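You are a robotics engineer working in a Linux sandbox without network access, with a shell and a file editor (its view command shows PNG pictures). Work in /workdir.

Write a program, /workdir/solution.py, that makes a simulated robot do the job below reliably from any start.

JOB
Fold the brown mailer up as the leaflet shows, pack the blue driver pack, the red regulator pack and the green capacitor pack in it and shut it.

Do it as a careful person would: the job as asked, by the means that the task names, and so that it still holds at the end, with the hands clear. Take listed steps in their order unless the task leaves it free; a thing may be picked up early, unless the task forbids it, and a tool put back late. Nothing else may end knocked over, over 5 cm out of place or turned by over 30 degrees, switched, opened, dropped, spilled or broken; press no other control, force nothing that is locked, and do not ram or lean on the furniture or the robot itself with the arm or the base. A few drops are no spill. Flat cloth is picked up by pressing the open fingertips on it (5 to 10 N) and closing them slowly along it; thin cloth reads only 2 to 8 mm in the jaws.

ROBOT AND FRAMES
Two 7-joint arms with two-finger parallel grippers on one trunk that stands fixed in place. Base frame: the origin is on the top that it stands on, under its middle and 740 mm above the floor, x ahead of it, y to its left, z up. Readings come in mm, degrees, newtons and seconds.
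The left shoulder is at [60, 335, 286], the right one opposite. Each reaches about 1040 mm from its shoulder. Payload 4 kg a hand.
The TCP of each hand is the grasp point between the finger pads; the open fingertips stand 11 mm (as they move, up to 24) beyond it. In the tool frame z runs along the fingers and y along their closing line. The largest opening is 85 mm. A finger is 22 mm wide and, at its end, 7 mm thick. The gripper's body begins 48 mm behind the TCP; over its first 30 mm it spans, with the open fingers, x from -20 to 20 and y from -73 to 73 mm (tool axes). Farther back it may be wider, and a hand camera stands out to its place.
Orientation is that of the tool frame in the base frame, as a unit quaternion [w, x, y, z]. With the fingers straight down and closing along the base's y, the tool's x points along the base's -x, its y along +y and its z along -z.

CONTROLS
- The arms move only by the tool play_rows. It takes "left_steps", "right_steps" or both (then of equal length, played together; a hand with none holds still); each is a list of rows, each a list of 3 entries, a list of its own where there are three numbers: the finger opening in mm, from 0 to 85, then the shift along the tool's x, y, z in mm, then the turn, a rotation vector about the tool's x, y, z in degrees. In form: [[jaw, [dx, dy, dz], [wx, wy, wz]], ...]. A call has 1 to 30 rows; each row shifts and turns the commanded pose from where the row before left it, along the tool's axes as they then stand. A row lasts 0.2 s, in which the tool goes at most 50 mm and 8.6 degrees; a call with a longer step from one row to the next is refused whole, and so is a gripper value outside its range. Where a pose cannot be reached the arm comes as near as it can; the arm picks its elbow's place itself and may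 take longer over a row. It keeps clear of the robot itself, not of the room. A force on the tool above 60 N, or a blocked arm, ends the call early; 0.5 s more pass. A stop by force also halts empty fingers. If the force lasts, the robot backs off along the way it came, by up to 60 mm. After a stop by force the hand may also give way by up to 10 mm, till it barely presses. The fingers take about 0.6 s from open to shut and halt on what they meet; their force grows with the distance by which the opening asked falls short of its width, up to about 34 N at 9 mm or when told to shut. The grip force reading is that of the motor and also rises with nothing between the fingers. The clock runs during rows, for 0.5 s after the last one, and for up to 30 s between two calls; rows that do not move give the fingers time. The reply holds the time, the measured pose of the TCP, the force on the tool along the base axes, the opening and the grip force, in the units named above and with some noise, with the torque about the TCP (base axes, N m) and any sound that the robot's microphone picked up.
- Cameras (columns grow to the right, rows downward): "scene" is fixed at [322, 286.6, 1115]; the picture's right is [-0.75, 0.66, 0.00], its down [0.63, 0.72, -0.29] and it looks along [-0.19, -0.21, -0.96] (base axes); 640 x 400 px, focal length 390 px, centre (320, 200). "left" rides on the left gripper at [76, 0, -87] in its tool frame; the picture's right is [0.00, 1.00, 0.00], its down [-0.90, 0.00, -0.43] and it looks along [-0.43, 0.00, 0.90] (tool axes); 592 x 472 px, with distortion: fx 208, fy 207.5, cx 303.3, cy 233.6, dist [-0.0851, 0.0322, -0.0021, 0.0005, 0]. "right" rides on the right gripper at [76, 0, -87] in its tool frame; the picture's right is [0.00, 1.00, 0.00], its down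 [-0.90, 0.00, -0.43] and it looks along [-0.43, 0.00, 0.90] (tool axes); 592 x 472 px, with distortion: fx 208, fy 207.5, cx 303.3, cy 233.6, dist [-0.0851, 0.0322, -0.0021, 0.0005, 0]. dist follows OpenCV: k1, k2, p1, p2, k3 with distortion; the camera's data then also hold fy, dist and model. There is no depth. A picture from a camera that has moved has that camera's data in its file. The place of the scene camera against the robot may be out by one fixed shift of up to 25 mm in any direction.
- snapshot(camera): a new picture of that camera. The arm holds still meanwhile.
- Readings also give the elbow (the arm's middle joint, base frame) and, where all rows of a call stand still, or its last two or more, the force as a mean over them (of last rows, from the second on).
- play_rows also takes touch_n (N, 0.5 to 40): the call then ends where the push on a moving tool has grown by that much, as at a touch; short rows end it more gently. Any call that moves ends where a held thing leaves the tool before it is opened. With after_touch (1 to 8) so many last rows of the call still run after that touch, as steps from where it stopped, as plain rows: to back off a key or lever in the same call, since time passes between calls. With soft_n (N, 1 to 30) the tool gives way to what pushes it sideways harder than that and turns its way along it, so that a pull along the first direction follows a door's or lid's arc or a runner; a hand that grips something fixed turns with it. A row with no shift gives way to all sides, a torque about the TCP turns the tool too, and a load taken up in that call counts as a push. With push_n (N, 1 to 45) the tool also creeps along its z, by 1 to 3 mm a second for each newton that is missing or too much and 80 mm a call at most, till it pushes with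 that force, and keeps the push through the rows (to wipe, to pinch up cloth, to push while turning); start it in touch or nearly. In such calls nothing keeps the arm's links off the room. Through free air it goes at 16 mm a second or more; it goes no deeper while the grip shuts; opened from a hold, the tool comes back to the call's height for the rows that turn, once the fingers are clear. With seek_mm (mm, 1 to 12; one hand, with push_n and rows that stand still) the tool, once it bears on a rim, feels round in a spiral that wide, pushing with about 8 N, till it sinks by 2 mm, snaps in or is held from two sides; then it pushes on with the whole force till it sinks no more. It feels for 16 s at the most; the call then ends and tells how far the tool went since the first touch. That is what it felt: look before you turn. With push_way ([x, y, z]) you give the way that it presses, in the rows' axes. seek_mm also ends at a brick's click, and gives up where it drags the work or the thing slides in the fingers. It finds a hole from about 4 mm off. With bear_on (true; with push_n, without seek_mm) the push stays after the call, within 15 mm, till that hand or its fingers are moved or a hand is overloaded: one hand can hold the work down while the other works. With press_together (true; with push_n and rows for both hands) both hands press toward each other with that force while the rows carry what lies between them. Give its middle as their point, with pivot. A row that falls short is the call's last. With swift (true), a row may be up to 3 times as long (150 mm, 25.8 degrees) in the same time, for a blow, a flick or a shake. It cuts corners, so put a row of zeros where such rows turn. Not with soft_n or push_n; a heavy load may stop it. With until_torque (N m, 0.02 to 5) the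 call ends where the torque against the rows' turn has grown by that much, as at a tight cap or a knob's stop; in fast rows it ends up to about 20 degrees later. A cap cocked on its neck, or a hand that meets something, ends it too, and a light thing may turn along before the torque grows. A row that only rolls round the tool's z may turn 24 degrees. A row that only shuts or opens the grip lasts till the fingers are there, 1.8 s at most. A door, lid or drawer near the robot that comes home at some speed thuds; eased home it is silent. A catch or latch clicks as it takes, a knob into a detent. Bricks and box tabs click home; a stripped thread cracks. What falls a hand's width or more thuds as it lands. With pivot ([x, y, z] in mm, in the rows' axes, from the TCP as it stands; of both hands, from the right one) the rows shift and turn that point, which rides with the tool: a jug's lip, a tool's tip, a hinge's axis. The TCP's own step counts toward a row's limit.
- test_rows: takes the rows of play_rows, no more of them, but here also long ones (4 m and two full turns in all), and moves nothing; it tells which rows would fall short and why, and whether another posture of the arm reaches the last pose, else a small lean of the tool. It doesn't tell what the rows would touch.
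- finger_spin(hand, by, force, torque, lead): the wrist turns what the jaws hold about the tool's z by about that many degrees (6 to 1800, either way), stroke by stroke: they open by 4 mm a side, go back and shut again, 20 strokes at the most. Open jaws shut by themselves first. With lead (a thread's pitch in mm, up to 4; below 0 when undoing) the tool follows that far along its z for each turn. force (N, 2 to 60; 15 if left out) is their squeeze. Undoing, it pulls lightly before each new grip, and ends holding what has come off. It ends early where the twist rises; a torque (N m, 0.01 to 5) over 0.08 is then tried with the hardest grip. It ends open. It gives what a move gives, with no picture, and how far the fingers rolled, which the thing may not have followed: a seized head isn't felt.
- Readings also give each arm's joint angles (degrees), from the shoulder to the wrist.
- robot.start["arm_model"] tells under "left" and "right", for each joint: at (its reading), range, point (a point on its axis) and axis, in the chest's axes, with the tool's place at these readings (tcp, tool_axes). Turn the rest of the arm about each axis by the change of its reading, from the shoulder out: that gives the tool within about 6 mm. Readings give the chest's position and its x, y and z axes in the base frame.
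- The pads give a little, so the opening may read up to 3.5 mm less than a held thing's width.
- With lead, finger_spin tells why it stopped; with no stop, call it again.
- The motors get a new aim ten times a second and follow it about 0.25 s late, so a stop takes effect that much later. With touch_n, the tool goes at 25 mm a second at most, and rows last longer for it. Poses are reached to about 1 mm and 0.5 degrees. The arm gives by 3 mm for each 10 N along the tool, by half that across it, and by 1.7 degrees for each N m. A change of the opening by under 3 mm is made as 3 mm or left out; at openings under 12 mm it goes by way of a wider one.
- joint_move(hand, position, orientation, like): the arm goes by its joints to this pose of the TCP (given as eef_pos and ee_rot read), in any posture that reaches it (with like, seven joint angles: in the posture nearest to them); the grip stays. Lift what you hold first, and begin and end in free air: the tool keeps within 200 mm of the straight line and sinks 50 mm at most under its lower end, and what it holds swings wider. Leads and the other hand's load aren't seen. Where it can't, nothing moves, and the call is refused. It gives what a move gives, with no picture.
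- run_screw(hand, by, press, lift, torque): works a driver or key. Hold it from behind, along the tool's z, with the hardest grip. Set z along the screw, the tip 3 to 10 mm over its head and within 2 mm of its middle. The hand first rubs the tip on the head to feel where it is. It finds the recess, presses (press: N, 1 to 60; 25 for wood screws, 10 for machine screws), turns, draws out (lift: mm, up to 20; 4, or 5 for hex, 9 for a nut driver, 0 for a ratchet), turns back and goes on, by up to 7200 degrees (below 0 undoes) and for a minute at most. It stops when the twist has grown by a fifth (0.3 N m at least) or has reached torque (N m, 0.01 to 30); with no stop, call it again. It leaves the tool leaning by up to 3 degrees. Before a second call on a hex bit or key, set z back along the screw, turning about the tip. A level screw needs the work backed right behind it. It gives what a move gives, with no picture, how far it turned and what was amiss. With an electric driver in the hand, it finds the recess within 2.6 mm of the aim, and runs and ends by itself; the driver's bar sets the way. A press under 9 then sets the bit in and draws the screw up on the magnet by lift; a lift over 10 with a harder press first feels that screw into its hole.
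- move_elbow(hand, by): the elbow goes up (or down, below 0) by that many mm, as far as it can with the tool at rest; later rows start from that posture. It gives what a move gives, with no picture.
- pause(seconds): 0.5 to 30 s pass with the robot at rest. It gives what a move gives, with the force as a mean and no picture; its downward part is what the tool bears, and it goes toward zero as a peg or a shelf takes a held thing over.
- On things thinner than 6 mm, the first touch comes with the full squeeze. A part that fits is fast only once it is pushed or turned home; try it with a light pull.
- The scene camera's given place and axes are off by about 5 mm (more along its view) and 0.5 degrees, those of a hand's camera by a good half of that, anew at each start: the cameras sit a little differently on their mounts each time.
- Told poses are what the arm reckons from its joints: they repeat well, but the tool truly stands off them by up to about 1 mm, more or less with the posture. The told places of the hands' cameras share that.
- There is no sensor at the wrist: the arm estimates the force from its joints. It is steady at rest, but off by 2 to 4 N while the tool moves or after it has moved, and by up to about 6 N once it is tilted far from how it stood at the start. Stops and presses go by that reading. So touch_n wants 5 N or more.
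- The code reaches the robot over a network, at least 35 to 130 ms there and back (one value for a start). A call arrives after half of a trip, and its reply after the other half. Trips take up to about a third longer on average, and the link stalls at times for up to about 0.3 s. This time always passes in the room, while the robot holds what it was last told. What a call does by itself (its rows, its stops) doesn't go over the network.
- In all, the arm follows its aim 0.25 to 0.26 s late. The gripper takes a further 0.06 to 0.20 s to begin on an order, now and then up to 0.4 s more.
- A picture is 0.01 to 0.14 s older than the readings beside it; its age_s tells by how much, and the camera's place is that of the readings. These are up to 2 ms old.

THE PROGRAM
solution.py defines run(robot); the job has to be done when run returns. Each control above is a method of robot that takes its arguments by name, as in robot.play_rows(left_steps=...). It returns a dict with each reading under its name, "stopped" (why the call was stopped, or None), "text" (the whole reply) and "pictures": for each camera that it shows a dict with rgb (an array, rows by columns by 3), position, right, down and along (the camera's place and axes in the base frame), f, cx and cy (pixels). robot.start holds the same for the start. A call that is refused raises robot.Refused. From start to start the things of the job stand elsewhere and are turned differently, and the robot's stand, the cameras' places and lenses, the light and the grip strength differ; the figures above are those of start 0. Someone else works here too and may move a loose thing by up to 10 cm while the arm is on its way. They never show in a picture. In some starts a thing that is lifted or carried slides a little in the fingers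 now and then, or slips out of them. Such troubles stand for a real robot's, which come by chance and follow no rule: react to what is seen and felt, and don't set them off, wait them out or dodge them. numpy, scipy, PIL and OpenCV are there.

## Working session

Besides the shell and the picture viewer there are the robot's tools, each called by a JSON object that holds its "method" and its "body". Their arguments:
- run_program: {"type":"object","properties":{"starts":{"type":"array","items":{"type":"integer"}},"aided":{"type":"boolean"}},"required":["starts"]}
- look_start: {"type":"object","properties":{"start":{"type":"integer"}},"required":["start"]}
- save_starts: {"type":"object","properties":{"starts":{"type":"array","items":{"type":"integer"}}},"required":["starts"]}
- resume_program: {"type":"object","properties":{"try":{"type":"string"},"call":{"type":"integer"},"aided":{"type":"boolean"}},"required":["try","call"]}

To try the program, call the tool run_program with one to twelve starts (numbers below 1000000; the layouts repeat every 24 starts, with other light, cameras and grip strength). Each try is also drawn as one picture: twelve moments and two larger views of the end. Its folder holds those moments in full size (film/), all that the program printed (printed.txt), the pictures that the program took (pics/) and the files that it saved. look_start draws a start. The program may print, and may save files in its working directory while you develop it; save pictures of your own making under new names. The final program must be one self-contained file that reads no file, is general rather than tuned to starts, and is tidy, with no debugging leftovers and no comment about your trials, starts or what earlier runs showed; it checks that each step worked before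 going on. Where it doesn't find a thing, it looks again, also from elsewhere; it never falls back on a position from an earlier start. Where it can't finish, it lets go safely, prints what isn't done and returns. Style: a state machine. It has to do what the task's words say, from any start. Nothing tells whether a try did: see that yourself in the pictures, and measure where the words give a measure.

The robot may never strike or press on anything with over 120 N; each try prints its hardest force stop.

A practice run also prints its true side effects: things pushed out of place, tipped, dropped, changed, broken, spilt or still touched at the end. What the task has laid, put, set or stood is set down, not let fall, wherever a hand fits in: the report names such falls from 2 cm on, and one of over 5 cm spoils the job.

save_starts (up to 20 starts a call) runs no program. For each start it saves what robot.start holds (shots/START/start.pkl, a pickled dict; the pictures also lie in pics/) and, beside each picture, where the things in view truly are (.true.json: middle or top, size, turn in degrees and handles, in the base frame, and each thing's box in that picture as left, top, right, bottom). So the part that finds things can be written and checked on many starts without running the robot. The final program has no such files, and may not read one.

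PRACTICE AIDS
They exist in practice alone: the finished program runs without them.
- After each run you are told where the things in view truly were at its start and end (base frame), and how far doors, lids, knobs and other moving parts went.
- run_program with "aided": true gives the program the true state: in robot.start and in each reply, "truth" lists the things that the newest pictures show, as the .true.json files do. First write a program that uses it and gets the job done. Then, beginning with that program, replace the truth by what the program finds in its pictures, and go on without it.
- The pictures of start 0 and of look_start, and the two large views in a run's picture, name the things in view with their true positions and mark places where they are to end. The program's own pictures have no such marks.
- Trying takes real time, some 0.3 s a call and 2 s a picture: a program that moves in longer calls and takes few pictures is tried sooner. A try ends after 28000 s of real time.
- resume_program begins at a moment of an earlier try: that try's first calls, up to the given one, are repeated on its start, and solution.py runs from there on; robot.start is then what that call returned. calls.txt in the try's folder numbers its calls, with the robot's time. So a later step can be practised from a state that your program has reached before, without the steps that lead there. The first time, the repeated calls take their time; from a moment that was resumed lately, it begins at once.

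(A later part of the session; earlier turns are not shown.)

```bash
cd /workdir; ls dev; wc -l dev/[a-z]_*.py
```

```text
__pycache__
a_geom.py
b_kin.py
build.py
c_model.py
clear.py
d_bot.py
e_vision.py
ed.py
f_ops.py
g_plan.py
go.sh
h_job.py
i_steps.py
lg.sh
lib0.py
maps.py
maps2.py
mock.py
offclear.py
offplan.py
post.py
py
rooms.py
run.py
sheet.py
starts.pkl
steps.sh
sum.sh
tcol.py
tinspect.py
toutline.py
troom.py
tsingle.py
tstance.py
tsurvey.py
vis0.py
vlib.py
x.py
   153 dev/a_geom.py
   107 dev/b_kin.py
    90 dev/c_model.py
   101 dev/d_bot.py
   310 dev/e_vision.py
   359 dev/f_ops.py
   341 dev/g_plan.py
   497 dev/h_job.py
   216 dev/i_steps.py
  2174 total
```

```bash
cd /workdir; cat dev/h_job.py
```

```text
# ---------------------------------------------------------------- the robot at the table

STATIONS = ((340, 400), (290, 110))
SURVEY_HEIGHT, EYE_HEIGHT = 470.0, 440.0
CAMERA_PLACE = vec(76, 0, -87)


class Bench:
    """What the robot believes about the things on the table, and the moves that all steps share."""

    def __init__(self, robot):
        self.hands = Hands(robot)
        self.arms = {hand: Arm(hand, robot.start) for hand in HANDS}
        self.cameras = {hand: Camera() for hand in HANDS}
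        self.room = self.place = self.holding = self.fetching = self.just_found = None
        self.angles, self.outcomes = dict.fromkeys(PANELS, 0.0), [{}]
        self.loose, self.packed, self.latched, self.visits = {}, set(), set(), Counter()

    def balls(self, hand, path):
        at, axes = sampled(path)
        slack, joints, elbow, wrist = self.arms[hand].follow(at[None], axes[None])
        return slack[0], joints[0], self.arms[hand].balls(at, axes, elbow[0], wrist[0])

    def present_balls(self, hand):
        pose, arm = self.hands.pose(hand), self.arms[hand]
        return arm.balls(pose.at, pose.axes, np.array(self.hands.reading[hand + "_elbow"]),
                         pose.at - arm.tool * pose.axes[:, 2])

    def rise(self, hand):
        if self.hands.aim[hand].at[2] < CLEAR_HEIGHT - 10:
            stopped = self.hands.play({hand: way_up(self.hands.aim[hand])})
            if stopped and self.hands.pose(hand).at[2] < 190:
                raise Trouble(stopped)

    def nearest(self, hand, poses):
        """Of these poses, the one within easy reach that the joints get to soonest."""
        at, axes = np.array([[p.at] for p in poses]), np.array([[p.axes] for p in poses])
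        slack, joints, _, _ = self.arms[hand].follow(at, axes)
        strain = 20 * np.maximum(EASY_SLACK - slack, 0) + 5 * np.abs(joints[:, 0, 2])
        best = np.argmin(np.abs(joints[:, 0] - self.hands.joints(hand)).max(1) + strain)
        return poses[best], joints[best, 0]

    def stand_aside(self, hand):
        spot = vec(400, 430 * SIDE[hand], CLEAR_HEIGHT + 40)
        self.rise(hand)
        if np.linalg.norm(self.hands.pose(hand).at - spot) > 20:
            poses = [Pose(spot, upright((cos(a), sin(a))), 0) for a in range(0, 360, 30)]
            self.hands.joint_move(hand, *self.nearest(hand, poses))

    def make_way(self, hand, path):
        """Sends the other hand aside if it is idle and near this hand's way."""
        other = OTHER[hand]
        if other not in (self.holding or {}):
            _, _, balls = self.balls(hand, [self.hands.aim[hand].raised(CLEAR_HEIGHT), *path])
            if (gap(balls, ARM_BALLS, self.present_balls(other), ARM_BALLS).min() < 100
                    or SIDE[other] * (self.hands.pose(other).at[1] - path[0].at[1]) < 100):
                self.stand_aside(other)

    def travel(self, hand, pose, joints):
        """Through the free air over the table; by way of the place aside if the robot finds no direct way."""
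        self.rise(hand)
        self.make_way(hand, [pose])
        try:
            self.hands.joint_move(hand, pose, joints)
        except Trouble:
            for idle in set(HANDS) - set(self.holding or {}):
                self.stand_aside(idle)
            self.hands.joint_move(hand, pose, joints)

    def hover(self, hand, path):
        """Takes the hand over the beginning of a path, in the posture that suits all of it. If the robot
        finds none, later plans keep off this path."""
        path = from_above(path)
        poses = [Pose(at, axes, 0) for at, axes in zip(*sampled(path))]
        self.make_way(hand, path)
        self.arms[hand].refused.append(min(poses, key=lambda pose: pose.at[2]))
        for joints in postures(self.balls(hand, path)[1][0]):
            self.travel(hand, path[0], joints)
            if self.hands.joints_allow(hand, poses):
                self.arms[hand].refused.pop()
                return
        raise Trouble(f"the joints of the {hand} arm do not allow the move")

    # -- looking

    def view(self, hand):
        """A view with the fingers out of the way, unless they have a load."""
        if not self.hands.laden and self.hands.aim[hand].jaw < 85:
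            self.hands.go(hand, [self.hands.aim[hand].moved(jaw=85, rows=3)])
        return self.glance(hand)

    def glance(self, hand):
        picture, other = self.hands.look(hand), OTHER[hand]
        arms = {arm: np.column_stack([self.present_balls(arm), ARM_BALLS]) for arm in HANDS}
        return View(picture, self.cameras[hand], np.vstack([
            POST_BALLS, arms[hand][:8], gripper_balls(self.hands.pose(hand), self.hands.laden),
            arms[other], gripper_balls(self.hands.pose(other), False)]))

    def look_around(self, hand, x, y):
        """Four views from one station, with the hand rolled by a quarter turn between them."""
        spot = vec(x, y, SURVEY_HEIGHT)
        out = bearing(*(spot - self.arms[hand].shoulder)[1::-1])
        poses = [Pose(spot, upright((cos(out + a), sin(out + a))), 85) for a in (-135, -45, 45, 135)]
        first, joints = self.nearest(hand, [poses[0], poses[-1]])
        self.travel(hand, first, joints)
        views = [self.view(hand)]
        for pose in poses[1:] if first is poses[0] else poses[-2::-1]:
            self.hands.go(hand, [pose], swing=23)
            views.append(self.view(hand))
        return views

    def look_everywhere(self, attempt):
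        """Views of the whole table, from other stations at each attempt."""
        ahead, aside = ((0, 0), (60, -50), (-40, 30))[attempt % 3]
        for hand in HANDS:
            self.rise(hand)
        return [view for x, y in STATIONS for hand in HANDS
                for view in self.look_around(hand, x + ahead, (y + aside) * SIDE[hand])]

    def outlooks(self, hand, eye, point):
        """The poses within reach that have the hand's camera at `eye`, leaning toward the point."""
        out = (eye - point) * (1, 1, 0) + 0.1 * EX
        tilt = lean(out, min(bearing(np.linalg.norm(out), EYE_HEIGHT), 24))
        poses = [Pose(eye - axes @ CAMERA_PLACE, axes, 85)
                 for axes in (tilt @ upright((cos(a), sin(a))) for a in range(0, 360, 30))]
        return [pose for pose in poses if pose.at[0] > 165
                and Reach(self.arms[hand], self.room, [pose, pose], Sites([0, 0, 0])).slack[0] >= LEAST_SLACK]

    def look_at(self, point, ahead):
        """Views of a point from so far ahead of it, one by each hand that can get to its own side of it;
        failing that, one by the nearer hand from wherever it can."""
        x, y = np.clip(point[0] + ahead, 200, 470), np.clip(point[1], self.room.ends[0] + 150, self.room.ends[1] - 150)
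        goals = {hand: [pose for pose in self.outlooks(hand, vec(x, y + 150 * SIDE[hand], EYE_HEIGHT), point)
                        if SIDE[hand] * (pose.at[1] - y) > 105] for hand in HANDS}
        if not any(goals.values()):
            hand = "left" if y > 0 else "right"
            goals = {hand: self.outlooks(hand, vec(320, np.clip(y, -500, 500), EYE_HEIGHT), point)}
        goals = {hand: self.nearest(hand, poses) for hand, poses in goals.items() if poses}
        for hand in sorted(goals, key=lambda hand: SIDE[hand] * (self.hands.pose(hand).at[1] - y)):
            self.travel(hand, *goals[hand])
        return [self.view(hand) for hand in goals] or self.look_everywhere(0)

    def figure(self, angles=()):
        return Figure(MAILER, self.place, {**self.angles, **dict(angles)})

    def expect(self, hope, *others):
        """Notes the creases that the coming step should bend, and how else it might end."""
        self.outcomes = [hope, {name: self.angles[name] for name in hope}, *others]

    def mailer_in(self, views, reach):
        """The mailer as these views show it, sought within `reach` of where it was; None if they do not."""
        figure = unfolded(self.figure(), views, self.outcomes)
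        if not figure.borne_out(views, 0.8):
            found = [located(self.figure(outcome), views, spots(self.place.origin, reach, 15), range(0, 360, 6))
                     for outcome in self.outcomes]
            place = max(found, key=lambda trial: trial.score(views)).place
            moved = unfolded(Figure(MAILER, place, self.angles), views, self.outcomes)
            figure = max(figure, moved, key=lambda trial: trial.score(views))
        return figure if figure.borne_out(views, 0.72) else None

    def inspect(self):
        """Finds the mailer and the angles of its creases; whatever is not as hoped gets a second look."""
        views = self.look_at(self.place.origin, 40)
        figure = self.mailer_in(views, 150)
        if figure is None or any(abs(figure.angles[name] - angle) > 12 for name, angle in self.outcomes[0].items()):
            views += self.look_at((figure or self).place.origin, 180 if self.place.x < 340 else -140)
            figure = self.mailer_in(views, 150)
        if figure is None:
            views = self.look_everywhere(self.visits["recover"])
            figure = self.mailer_in(views, 600)
        if figure is None:
            raise Trouble("the mailer is not to be seen")
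        self.place, self.angles, self.outcomes = figure.place, squared(figure.angles), [{}]
        for name in self.loose:
            self.see_pack(name, views, 130, 0.75)
        return views

    def confirm(self, hand):
        """Looks whether the mailer still lies where the step was planned for, and takes up small shifts."""
        views = [self.view(hand)]
        figure = fitted(self.figure(), views, dict.fromkeys(loose_creases(self.angles), 2.0), place_doubt=4.0)
        share, count = figure.support(views)
        if count > 30:
            if share < 0.55 or not figure.place.near(self.place, 15, 6):
                raise Trouble("the mailer is not where it was")
            self.place = figure.place

    def see_pack(self, name, views, reach, share=0.6):
        """Seeks a loose pack where it was and then within `reach` of there, and says whether it was found."""
        known = self.loose.get(name, Place(250, 0, 0))
        figure = fitted(pack_figure(name, known), views, {}, reaches=(4, 3, 2), place_doubt=2.0)
        if name not in self.loose or not figure.borne_out(views, 0.8):
            figure = located(figure, views, spots(known.origin, reach, 10), range(0, 180, 12))
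            if not (figure.borne_out(views, share) and figure.colourful(views)):
                return False
        self.loose[name] = Place(figure.place.x, figure.place.y, known.yaw + wrap(2 * (figure.place.yaw - known.yaw)) / 2)
        return True

    def see_packed(self, name, views):
        """Counts a pack as packed if enough of its colour shows inside the mailer, and says whether it does."""
        length, width, height = PACKS[name]
        inside = self.place.to_base(list(product(range(-80, 81, 4), range(-48, 49, 4), [BERTHS[name][3] + height])))
        colour = "pale green" if name == "green" else name
        if 16 * np.nansum(seen_as(colour, views, inside), 1).max() > 0.2 * length * width:
            del self.loose[name]
            self.packed.add(name)
        return name in self.packed

    def stance_of(self, name, views, reach):
        """How a pack most likely stands, within `reach` of where it was, and its figure then."""
        known = self.loose[name]
        figures = {stance: located(pack_figure(name, known, stance), views, spots(known.origin, reach, 10), range(0, 180, 12))
                   for stance in STANCES}
        return max(figures.items(), key=lambda found: found[1].score(views, 2.0))

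    def find_pack(self, name):
        """Looks for a pack that got away: where it was last, in the mailer, and then all over the table."""
        self.just_found = name
        views = self.look_at(self.loose[name].origin, 60)
        if (self.stance_of(name, views, 200)[0] == "flat" and self.see_pack(name, views, 200)
                or self.latched and self.see_packed(name, self.look_at(self.place.origin, 130))):
            return
        views = self.look_everywhere(self.visits["recover"])
        stance, figure = self.stance_of(name, views, 1500)
        if stance != "flat" and figure.borne_out(views, 0.75) and figure.colourful(views):
            self.loose[name] = figure.place
            self.lay_flat(figure)
            views = self.look_at(figure.place.origin, 60)
        if not self.see_pack(name, views, 1500):
            raise Trouble(f"the {name} pack is not to be seen")

    # -- holding the mailer

    def follow(self, hand, path, step=15.0, swing=8.0):
        """Plays a path that is given in the mailer's frame; the way to its beginning is through free air."""
        path = self.place.poses(path)
        self.approach(hand, path[0])
        self.hands.go(hand, path, step, swing)

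    def approach(self, hand, pose):
        aim = self.hands.aim[hand]
        if np.linalg.norm(pose.at - aim.at) > 60:
            self.hands.go(hand, [pose.raised(min(200, aim.at[2])), pose])

    def withdraw(self, hand, jaw, distance=75):
        """Opens the fingers, draws them back and rises; straight up if the way back is barred."""
        opened = self.hands.aim[hand].moved(jaw=jaw, rows=4 if jaw else 1)
        away = [opened.back(distance), *way_up(opened.back(distance))]
        self.make_way(hand, away)
        if self.hands.play({hand: [opened, *away]}):
            self.rise(hand)

    def let_go(self):
        for hand, path in (self.holding or {}).items():
            if self.hands.aim[hand].at[2] < CLEAR_HEIGHT - 10:
                self.withdraw(hand, path[0].jaw)
        self.holding = None

    def back_off(self):
        """Takes both hands out of the work, the one that holds the mailer last."""
        if self.hands.laden:
            self.put_back()
        for hand in HANDS:
            aim = self.hands.aim[hand]
            if hand not in (self.holding or {}) and aim.at[2] < CLEAR_HEIGHT - 10:
                jaw = aim.jaw if self.hands.width(hand) < aim.jaw + 1 else min(self.hands.width(hand) + 25, 85)
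                self.withdraw(hand, jaw, 0 if self.fetching else 75)
        self.let_go()

    def take_hold(self, grip):
        """Holds the mailer as `grip` says (a path for each hand in it), unless that is so already."""
        if same_grip(grip, self.holding):
            return
        self.let_go()
        for hand, path in grip.items():
            self.hover(hand, self.place.poses(path))
            self.confirm(hand)
            self.holding = {**(self.holding or {}), hand: path}
            self.follow(hand, path, 12)
            if path[-1].jaw < path[0].jaw and not 1.0 < self.hands.width(hand) < 9.0:
                raise Trouble("the fingers did not get the card")
        self.holding = grip

    def bear_down(self, hand, force):
        """Presses on along the fingers till the hand bears on the mailer with about this force."""
        deeper = np.clip(0.45 * (force - self.hands.force(hand)[2]), 0, 10)
        self.hands.go(hand, [self.hands.aim[hand].back(-deeper, rows=3)])

    def check_bearing(self, hand):
        if self.hands.force(hand)[2] < 10:
            raise Trouble("the holding hand does not bear on the mailer")

    def drag(self, grip, places):
        self.take_hold(grip)
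        slides = {hand: [place.poses([path[-1].moved()])[0] for place in places] for hand, path in grip.items()}
        hand, path = next(iter(grip.items()))
        self.make_way(hand, slides[hand])
        stopped = self.hands.play(slides)
        pose = self.hands.pose(hand)
        spin = pose.axes @ path[-1].axes.T
        yaw = np.degrees(np.arctan2(spin[1, 0], spin[0, 0]))
        self.place = Place(*(pose.at - turn(EZ, yaw) @ path[-1].at)[:2], yaw) if stopped else places[-1]
        if stopped:
            raise Trouble(stopped)

    def plan(self, ways, shapes=({},)):
        planner = Planner(self.arms, self.room, self.place, self.angles, self.loose)
        return planner.plan(ways, shapes, planner.grips(self.packed))

    def prepare(self, ways, shapes=({},)):
        """Clears the way, slides the mailer to where the step can be done, takes hold of it, and brings
        the working hand over it. Returns the way chosen and that hand."""
        for _ in range(5):
            plan = self.plan(ways, shapes)
            if plan is None:
                for arm in self.arms.values():
                    arm.refused.clear()
                raise Trouble("no place was found where the arms can do this")
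            if not plan.blocking:
                break
            self.set_aside(plan.blocking[0], [place.origin for _, places in plan.drags for place in places])
        else:
            raise Trouble("packs keep lying in the way")
        for grip, places in plan.drags:
            self.drag(grip, places)
        if plan.way.holds:
            self.take_hold({OTHER[plan.worker]: plan.way.holds[0]})
            self.expect(plan.way.held)
            self.angles.update(plan.way.held)
            self.hover(plan.worker, self.place.poses(plan.way.work))
            self.confirm(plan.worker)
        else:
            self.let_go()
        return plan.way, plan.worker

    # -- packs

    def able(self, hand, path, sites):
        return Reach(self.arms[hand], self.room, from_above(path), sites).slack

    def takes(self, choices):
        """Those of the grasps that a hand can reach."""
        place = self.loose[choices[0].name]
        reaches = [(grasp, hand, Reach(self.arms[hand], self.room, from_above(grasp.take), Sites([place.x, place.y, place.yaw])))
                   for grasp in choices for hand in HANDS]
        return [Take(grasp, hand, reach) for grasp, hand, reach in reaches if reach.slack[0] >= LEAST_SLACK]

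    def unhindered(self, takes):
        """Those of the takes that keep clear of the mailer, which is slid away first if there are none."""
        for _ in range(2):
            card = self.place.to_base(mailer_points(self.angles))
            clear = [take for take in takes if card[:, 2].max() < 9 or take.room_left(card[card[:, 2] > 8]) > 8]
            if clear or not takes:
                return clear
            plan = self.plan([Way([[Pose(vec(0, 0, CLEAR_HEIGHT), upright(EX), 0)]], take=take) for take in takes[:6]])
            for grip, places in plan.drags if plan else []:
                self.drag(grip, places)
            self.let_go()
        return []

    def check_load(self):
        hand, grasp = self.fetching
        if abs(self.hands.width(hand) + 1.5 - grasp.width) > 6.5:
            raise Trouble(f"the fingers do not have the {grasp.name} pack")

    def check_place(self, hand, name, distance, degrees, must_show):
        """Looks whether a pack still lies where the hand is going for it, and takes up small shifts."""
        planned = self.loose[name]
        seen = self.see_pack(name, [self.view(hand)], 130)
        if must_show and not seen or not self.loose[name].near(planned, distance, degrees):
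            raise Trouble(f"the {name} pack is not where it was")

    def pick(self, hand, grasp):
        """Comes down round a pack by feel, with a look before that and another before the fingers shut."""
        name, self.fetching = grasp.name, (hand, grasp)
        above, around, shut = grasp.take
        self.hover(hand, self.loose[name].poses(grasp.take))
        self.approach(hand, self.loose[name].poses([above.moved((0, 0, 40))])[0])
        must_show, self.just_found = name != self.just_found, None
        self.check_place(hand, name, 25, 20, must_show)
        place = self.loose[name]
        self.hands.go(hand, place.poses([above, around.moved((0, 0, 27))]), 25)
        if self.hands.play({hand: place.poses([around])}, 3, touch_n=6):
            raise Trouble(f"a finger came down on the {name} pack")
        self.check_place(hand, name, 9, 12, False)
        self.hands.go(hand, place.poses([shut]))
        self.check_load()
        self.hands.laden = True

    def lay_flat(self, figure):
        """Leans a standing pack over till it lies down, by the hand and toward the side that has most room."""
        card = self.place.to_base(mailer_points(self.angles))
        place, best = figure.place, (LEAST_SLACK, None, None)
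        for hand, path in product(HANDS, tipping_paths(figure.points[:, 2].max())):
            reach = Reach(self.arms[hand], self.room, from_above(path), Sites([place.x, place.y, place.yaw]))
            room = min(reach.slack[0], gap(reach.balls[0], ARM_BALLS, card, 0).min() + 10, EASY_SLACK)
            if room > best[0]:
                best = (room, hand, place.poses(path))
        _, hand, path = best
        if hand is None:
            raise Trouble("a standing pack cannot be laid flat")
        self.hover(hand, path)
        self.hands.go(hand, path, 20)
        self.rise(hand)

    def carry_path(self, hand, start, goal):
        """A low way over the table that keeps the hand and its load off the mailer and the robot."""
        card = self.place.to_base(mailer_points(self.angles))
        spin = Rotation.from_matrix(goal.axes @ start.axes.T).as_rotvec(degrees=True)[2]
        middle = (start.at + goal.at) / 2
        vias = [middle, *self.place.to_base([(-150, -60, 0), (150, -60, 0)]), *[middle + shift * EX for shift in (80, 160)]]
        best = (np.inf, None)
        for rise, via, swing in product((0, 50), vias, (spin, spin - 360 * np.sign(spin))):
            corners = np.array([start.at, vec(*via[:2], middle[2]), goal.at]) + rise * EZ
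            lengths = np.cumsum([0, *np.linalg.norm(np.diff(corners, axis=0), axis=1)]) + np.arange(3)
            path = [Pose([np.interp(share * lengths[-1], lengths, c) for c in corners.T], turn(EZ, share * swing) @ start.axes, 0)
                    for share in np.linspace(0, 1, int(lengths[-1] / 40 + abs(swing) / 20) + 2)]
            slack, joints, balls = self.balls(hand, [start, *path, goal])
            load = np.array([p.at + 20 * p.axes[:, 2] for p in path])
            free = min(gap(balls, ARM_BALLS, card, 0).min(), post_gap(balls[:, 8:], ARM_BALLS[8:], hand).min(), post_gap(load, 55).min(),
                       self.room.clutter_gap(balls, ARM_BALLS).min(), self.room.clutter_gap(load, 55).min())
            low = load[np.abs(self.place.from_base(load)[:, :2]).max(1) > 40]
            free = min(free, gap(low, vec(52), card[card[:, 2] > 80], 0) if len(low) and (card[:, 2] > 80).any() else 99)
            overhang = np.maximum(30 - self.room.inside(load), 0).max()
            cost = lengths[-1] + abs(swing) + 3 * rise + 10 * overhang
            if slack >= LEAST_SLACK / 2 and free > 3 and joints[:, 1].min() > 8 and cost < best[0]:
                best = (cost, [*path, goal])
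        return best[1]

    def carry(self, hand, path):
        """Lifts the pack in the hand and takes it over the beginning of `path`."""
        start = self.hands.aim[hand].raised(path[0].at[2])
        self.hands.go(hand, [start], 30)
        route = self.carry_path(hand, start, path[0])
        if route:
            self.make_way(hand, route + path[1:2])
        if route and self.hands.joints_allow(hand, route + path[1:2]):
            self.hands.go(hand, route, 30)
        else:
            self.hover(hand, path)
            self.approach(hand, path[0])

    def set_down(self, hand, path, highest=14.0):
        """Lowers the pack until it touches, which may be so much above the expected height, and lets go."""
        over, down, opened, away = path
        self.hands.go(hand, [over])
        stopped = self.hands.play({hand: [down.moved((0, 0, -2))]}, 5, touch_n=8)
        if self.hands.width(hand) < 8 or stopped and self.hands.pose(hand).at[2] - down.at[2] > highest:
            raise Trouble("the pack did not get down to its place")
        self.hands.laden = False
        self.hands.go(hand, [self.hands.aim[hand].moved(jaw=max(opened.jaw, self.hands.width(hand) + 8), rows=5), away], 25)
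        self.rise(hand)

    def put_back(self):
        """Returns the pack to where it was taken from; one that is gone is sought under the hand."""
        hand, grasp = self.fetching
        if self.hands.width(hand) > 8:
            path = grasp.put(self.loose[grasp.name], 0)
            self.carry(hand, path)
            self.set_down(hand, path, np.inf)
        else:
            self.hands.laden = False
            self.loose[grasp.name] = Place(*self.hands.pose(hand).at[:2], 0)

    def set_aside(self, name, busy=()):
        """Moves a loose pack to a spot away from the work, from which a hand can take it nearly upright."""
        self.let_go()
        place = self.loose[name]
        takes = next(filter(None, (self.unhindered(self.takes(kind)) for kind in grasp_kinds(name))), [])
        rows = np.array(list(product(range(0, 500, 30), range(-600, 601, 30), range(0, 360, 30))), float)
        spots = np.column_stack([rows[:, :2], np.full(len(rows), 11)])
        card = self.place.to_base(mailer_points(self.angles))
        free = np.min([self.room.inside(spots) + 10, self.room.clutter_gap(spots) - 20, post_gap(spots) - 10,
                       np.linalg.norm(spots[:, None, :2] - card[:, :2], axis=2).min(1) - 20,
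                       *[pack_gap(other, at, spots) - 40 for other, at in self.loose.items() if other != name]], 0)
        busy = np.array([vec(250, 0, 0), self.place.origin, *busy])
        away = np.minimum(np.linalg.norm(spots[:, None] - busy, axis=2).min(1), 470)
        cost = 0.15 * np.linalg.norm(spots - place.origin, axis=1) + 0.1 * np.abs(wrap(rows[:, 2] - place.yaw)) - away
        keep = np.flatnonzero(free > 60)
        keep = keep[np.argsort(cost[keep])[:1500]]
        sites, best = Sites(rows[keep]), (np.inf,)
        again = np.max([self.able(hand, [g.shut], sites) for g in grasps(name, (0, 20, -20)) for hand in HANDS], 0)
        for take in takes:
            slack = np.minimum(self.able(take.hand, [take.grasp.shut], sites), again)
            total = np.where(slack >= LEAST_SLACK + 2, cost[keep] + take.cost / 3, np.inf)
            if total.min() < best[0]:
                best = (total.min(), take.hand, take.grasp, Place(*sites.rows[total.argmin()]))
        if best[0] == np.inf:
            raise Trouble(f"the {name} pack cannot be moved")
        _, hand, grasp, spot = best
        path = grasp.put(spot, 0)
        self.pick(hand, grasp)
        self.carry(hand, path)
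        self.set_down(hand, path)
        self.loose[name], self.fetching = spot, None
```

```bash
cd /workdir; cat dev/i_steps.py; cat dev/d_bot.py
```

```text
# ---------------------------------------------------------------- the state machine

MOST_VISITS = 14
STEPS = {"survey": "finding the things", "make_room": "clearing the work place", "front_wall": "the front wall",
         "back_wall": "the back wall", "ears": "the ears", "sides": "the side walls", "packs": "packing",
         "flap": "the tuck flap", "wings": "the lid wings", "lid": "shutting the lid"}


class Job(Bench):
    """Each state does one step or finds it done, and returns the state that follows."""

    current, pressed_home = "survey", False

    def advance(self, state):
        self.visits[state] += 1
        self.current = state if state in STEPS else self.current
        if self.visits[state] > MOST_VISITS * (1 if state in STEPS else 2):
            return self.give_up()
        try:
            return getattr(self, state)()
        except (Trouble, self.hands.robot.Refused) as trouble:
            print(f"Trouble with {STEPS[self.current]}: {trouble}")
            return "recover"

    def recover(self):
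        self.back_off()
        if self.current != "survey":
            self.inspect()
            if self.fetching:
                self.find_pack(self.fetching[1].name)
                self.fetching = None
        return self.current

    def give_up(self):
        try:
            self.back_off()
        except (Trouble, self.hands.robot.Refused) as trouble:
            print(f"Trouble with letting go: {trouble}")
        left = list(STEPS)[list(STEPS).index(self.current):]
        print("Not done: " + ", ".join(STEPS[state] for state in left))
        return "done"

    def end_step(self, worker):
        self.rise(worker)
        self.let_go()
        return self.inspect()

    def nearer_side(self, sides):
        return max(sides, key=lambda side: side * self.place.axes[0, 0])

    def survey(self):
        """Finds the blank, which also sets the cameras right, then the packs and the free parts of the table."""
        views = self.look_everywhere(self.visits["survey"] - 1)
        for camera in self.cameras.values():
            camera.balance([view for view in views if view.camera is camera])
        blank = located(Figure(MAILER, Place(0, 0, 0), {}), views, spots(250 * EX, 900, 15), range(0, 360, 6))
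        blank = fitted(blank, views, {}, list(self.cameras.values()), reaches=(4, 3, 2, 2, 1.5))
        if not blank.borne_out(views, 0.85):
            raise Trouble("the mailer is not to be seen")
        self.place = blank.place
        missing = [name for name in PACKS if not self.see_pack(name, views, 1500)]
        if missing:
            raise Trouble(f"the {missing[0]} pack is not to be seen")
        self.room = Room.mapped(views, [blank, *[pack_figure(*pack) for pack in self.loose.items()]])
        return "make_room"

    def make_room(self):
        """Packs that lie close to the robot's posts are fetched while the blank is still flat."""
        name = next((name for name in self.loose if not self.takes(grasps(name, PACKING_TILTS))), None)
        if name is None:
            return "front_wall"
        self.set_aside(name)
        return "make_room"

    def front_wall(self):
        if self.angles["front"] > 83:
            return "back_wall"
        floor = (-1.0, -2.0, 0.0)[(self.visits["front_wall"] - 1) % 3]
        way, worker = self.prepare(front_wall_ways(self.angles, floor), [{"front": a} for a in (20, 90, 150)])
        self.expect({"front": 89, ("front ear", 1): -24, ("front ear", -1): -24})
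        self.bear_down(OTHER[worker], 40)
        self.follow(worker, way.work)
        self.end_step(worker)
        return "front_wall"

    def back_wall(self):
        if self.angles["back"] > 52:
            return "ears"
        way, worker = self.prepare(back_wall_ways(), [{"back": a} for a in (8, 30, 60, 90, 130)])
        (under, fold), (grip, tipping, hold), holder = way.stages, way.holds, OTHER[worker]
        self.expect({"back": 65, "lid": -14})
        self.follow(holder, tipping, 5, 3)
        self.follow(worker, under, 20)
        self.follow(holder, grip[-1:], 5, 3)
        self.let_go()
        self.holding = {worker: under}
        self.hover(holder, self.place.poses(hold))
        self.holding = {holder: hold}
        self.follow(holder, hold, 25)
        self.follow(worker, fold, 25)
        self.end_step(worker)
        return "back_wall"

    def ears(self):
        open_ears = {side: [wall for wall in ("back", "front") if self.angles[wall + " ear", side] < 72] for side in (1, -1)}
        sides = [side for side in (1, -1) if open_ears[side]]
        if not sides:
            return "sides"
        side = self.nearer_side(sides)
        way, worker = self.prepare(ear_ways(self.angles, side, open_ears[side]))
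        self.expect({(wall + " ear", side): 88 for wall in open_ears[side]})
        for stage in way.stages:
            self.follow(worker, stage, 20)
        self.end_step(worker)
        return "ears"

    def sides(self):
        """A side whose two tabs were not heard to click is pressed home once more."""
        sides = [side for side in (1, -1) if self.angles["inner", side] != 90 or side not in self.latched]
        if not sides:
            return "packs"
        side = self.nearer_side([side for side in sides if self.angles["outer", side] > 25] or sides)
        shapes = [{("outer", side): a} for a in (10, 40, 70)] + [{"back": 90}]
        way, worker = self.prepare(side_ways(self.angles, side), shapes)
        (under, roll, seat, home), (grip, tipping), holder = way.stages, way.holds, OTHER[worker]
        chain, clicks = [(name, side) for name in SIDE_PANELS], self.hands.clicks
        self.expect(dict.fromkeys(["front", "back", ("front ear", side), ("back ear", side), *chain], 90),
                    dict(zip(chain, (50, 56, 42)), back=75))
        self.follow(holder, tipping, 5, 2)
        self.follow(worker, under, 20)
        self.follow(holder, [grip[-1].moved((0, 0, -1))], 5, 2)
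        self.follow(worker, roll)
        for _ in range(3):
            if self.hands.clicks < clicks + 2:
                self.follow(worker, seat)
        self.follow(worker, home)
        if self.hands.clicks >= clicks + 2 or self.angles["inner", side] == 90:
            self.latched.add(side)
        self.end_step(worker)
        return "ears"

    def packs(self):
        name = next((name for name in PACKS if name not in self.packed), None)
        if name is None:
            return "flap"
        ways = [way for take in self.takes(grasps(name, PACKING_TILTS)) for way in packing_ways(take)]
        if not ways:
            self.set_aside(name)
            return "packs"
        way, hand = self.prepare(ways)
        self.pick(hand, way.take.grasp)
        self.carry(hand, self.place.poses(way.work))
        self.check_load()
        self.confirm(hand)
        self.set_down(hand, self.place.poses(way.work))
        if not self.see_packed(name, self.inspect()):
            raise Trouble(f"the {name} pack does not show in the mailer")
        self.fetching = None
        return "packs"

    def flap(self):
        if self.angles["flap"] > 55:
            return "wings"
        way, worker = self.prepare(flap_ways(self.angles))
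        self.expect({"flap": 67})
        for stage in way.stages:
            self.follow(worker, stage, 20)
        self.end_step(worker)
        return "flap"

    def wings(self):
        sides = [side for side in (1, -1) if self.angles["wing", side] < 84]
        if not sides:
            return "lid"
        side = self.nearer_side(sides)
        way, worker = self.prepare(wing_ways(self.angles, side, 154))
        self.expect({("wing", side): 91})
        self.follow(worker, way.work)
        self.end_step(worker)
        return "wings"

    def lid(self):
        """The lid is pressed home only once the flap is seen to be in, for it keeps the bend that it gets."""
        if self.angles["lid"] > (72 if self.pressed_home else 88):
            print("The mailer is folded, packed and shut.")
            return "done"
        way, worker = self.prepare(lid_ways(self.angles))
        push, tuck, shut = way.stages
        self.expect({"lid": 90, "flap": 90}, {"lid": 35, "flap": 70})
        for stage in (push, tuck):
            self.check_bearing(OTHER[worker])
            self.follow(worker, stage)
        if not self.flap_is_in(worker):
            self.expect({"lid": 35, "flap": 70})
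            raise Trouble("the flap did not go in behind the front wall")
        self.hands.play({worker: self.place.poses(shut)}, touch_n=14)
        self.hands.play({worker: [self.hands.aim[worker].kept(6)]}, push_n=22)
        self.hands.resync(worker)
        self.pressed_home = self.hands.pose(worker).at[2] < shut[-1].at[2] + 3
        self.hands.go(worker, [self.hands.aim[worker].moved((0, 0, 10), rows=4), self.hands.aim[worker].moved((0, 0, 50), 85, 5)])
        self.end_step(worker)
        return "lid"

    def flap_is_in(self, hand):
        """A flap that has missed juts out over the front wall and forces the fingers apart."""
        ahead = self.place.to_base(list(product(range(-60, 61, 5), (-72, -78, -84), [WALL])))
        jutting = mean_seen(seen_as("card", [self.glance(hand)], ahead), None) > 0.3
        return not jutting and self.hands.width(hand) < self.hands.aim[hand].jaw + 6


def run(robot):
    job, state = Job(robot), "survey"
    while state != "done":
        state = job.advance(state)


# ---------------------------------------------------------------- moving the hands

class Trouble(Exception):
    """A step went otherwise than planned."""


class Hands:
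    """Both arms: keeps the readings and the pose that each hand was last sent to."""

    def __init__(self, robot):
        self.robot = robot
        self.reading = dict(robot.start)
        self.aim = {hand: self.pose(hand) for hand in HANDS}
        self.laden, self.clicks = False, 0

    def pose(self, hand):
        w, x, y, z = self.reading[hand + "_ee_rot"]
        return Pose(self.reading[hand + "_eef_pos"], Rotation.from_quat([x, y, z, w]).as_matrix(),
                    np.clip(self.width(hand), 0, 85))

    def width(self, hand):
        return self.reading[hand + "_grip_width"]

    def joints(self, hand):
        return np.array(self.reading[hand + "_joint angles"], float)

    def force(self, hand):
        return np.array(self.reading[hand + "_wrist_force"], float)

    def note(self, reply):
        self.reading.update(reply)
        self.clicks += "".join(re.findall("heard.*", reply["text"])).count("click")
        return reply

    def wait(self, seconds):
        self.note(self.robot.pause(seconds=seconds))

    def look(self, camera):
        return self.note(self.robot.snapshot(camera=camera))["pictures"][camera]

    def resync(self, hand):
        self.aim[hand] = self.pose(hand).moved(jaw=self.aim[hand].jaw)

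    def rows(self, hand, poses):
        rows, last = [], self.aim[hand]
        for pose in poses:
            spin = Rotation.from_matrix(last.axes.T @ pose.axes).as_rotvec()
            rows.append([pose.jaw, (last.axes.T @ (pose.at - last.at)).tolist(), np.degrees(spin).tolist()])
            last = pose
        return rows

    def play(self, paths, step=45.0, swing=8.0, **options):
        """Moves the hands along their paths together; returns why that was stopped, or None. Card
        that slips off the fingertips stops a call too: then the rest of the path is taken up again."""
        poses = {hand: spread(self.aim[hand], path, step, swing) for hand, path in paths.items()}
        count = max(len(p) for p in poses.values())
        poses = {hand: p + p[-1:] * (count - len(p)) for hand, p in poses.items()}
        while count:
            part = {hand: p[:30] for hand, p in poses.items()}
            steps = {hand + "_steps": self.rows(hand, p) for hand, p in part.items()}
            stopped = self.note(self.robot.play_rows(**steps, **options))["stopped"]
            row = re.search(r"row (\d+)", stopped or "")
            done = min(int(row[1]) if row else 30, count)
            self.aim.update({hand: p[done - 1] for hand, p in part.items()})
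            short = [hand for hand in part if np.linalg.norm(self.pose(hand).at - self.aim[hand].at) > 25]
            if stopped or short:
                aims = dict(self.aim)
                for hand in HANDS:
                    self.resync(hand)
                if self.laden or "left the tool" not in (stopped or ""):
                    return stopped or f"the {short[0]} arm fell short"
                for hand in HANDS:
                    if hand not in paths and np.linalg.norm(aims[hand].at - self.aim[hand].at) > 2:
                        self.go(hand, [aims[hand]])
                return self.play({hand: p[done:] or p[-1:] for hand, p in poses.items()}, step, swing, **options)
            poses, count = {hand: p[done:] for hand, p in poses.items()}, count - done
        return None

    def go(self, hand, path, step=45.0, swing=8.0):
        stopped = self.play({hand: path}, step, swing)
        if stopped:
            raise Trouble(stopped)

    def joints_allow(self, hand, path):
        poses = [path[i] for i in np.unique(np.linspace(0, len(path) - 1, 30).astype(int))]
        text = self.robot.test_rows(**{hand + "_steps": self.rows(hand, poses)})["text"]
        return all(float(miss) <= 4 for miss in re.findall(r"short by ([\d.]+) mm", text))

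    def joint_move(self, hand, pose, like):
        x, y, z, w = Rotation.from_matrix(pose.axes).as_quat().tolist()
        try:
            reply = self.robot.joint_move(hand=hand, position=pose.at.tolist(), orientation=[w, x, y, z],
                                          like=[float(angle) for angle in like])
        except self.robot.Refused as refusal:
            raise Trouble(str(refusal)) from refusal
        self.note(reply)
        self.resync(hand)
        if reply["stopped"]:
            raise Trouble(reply["stopped"])
```

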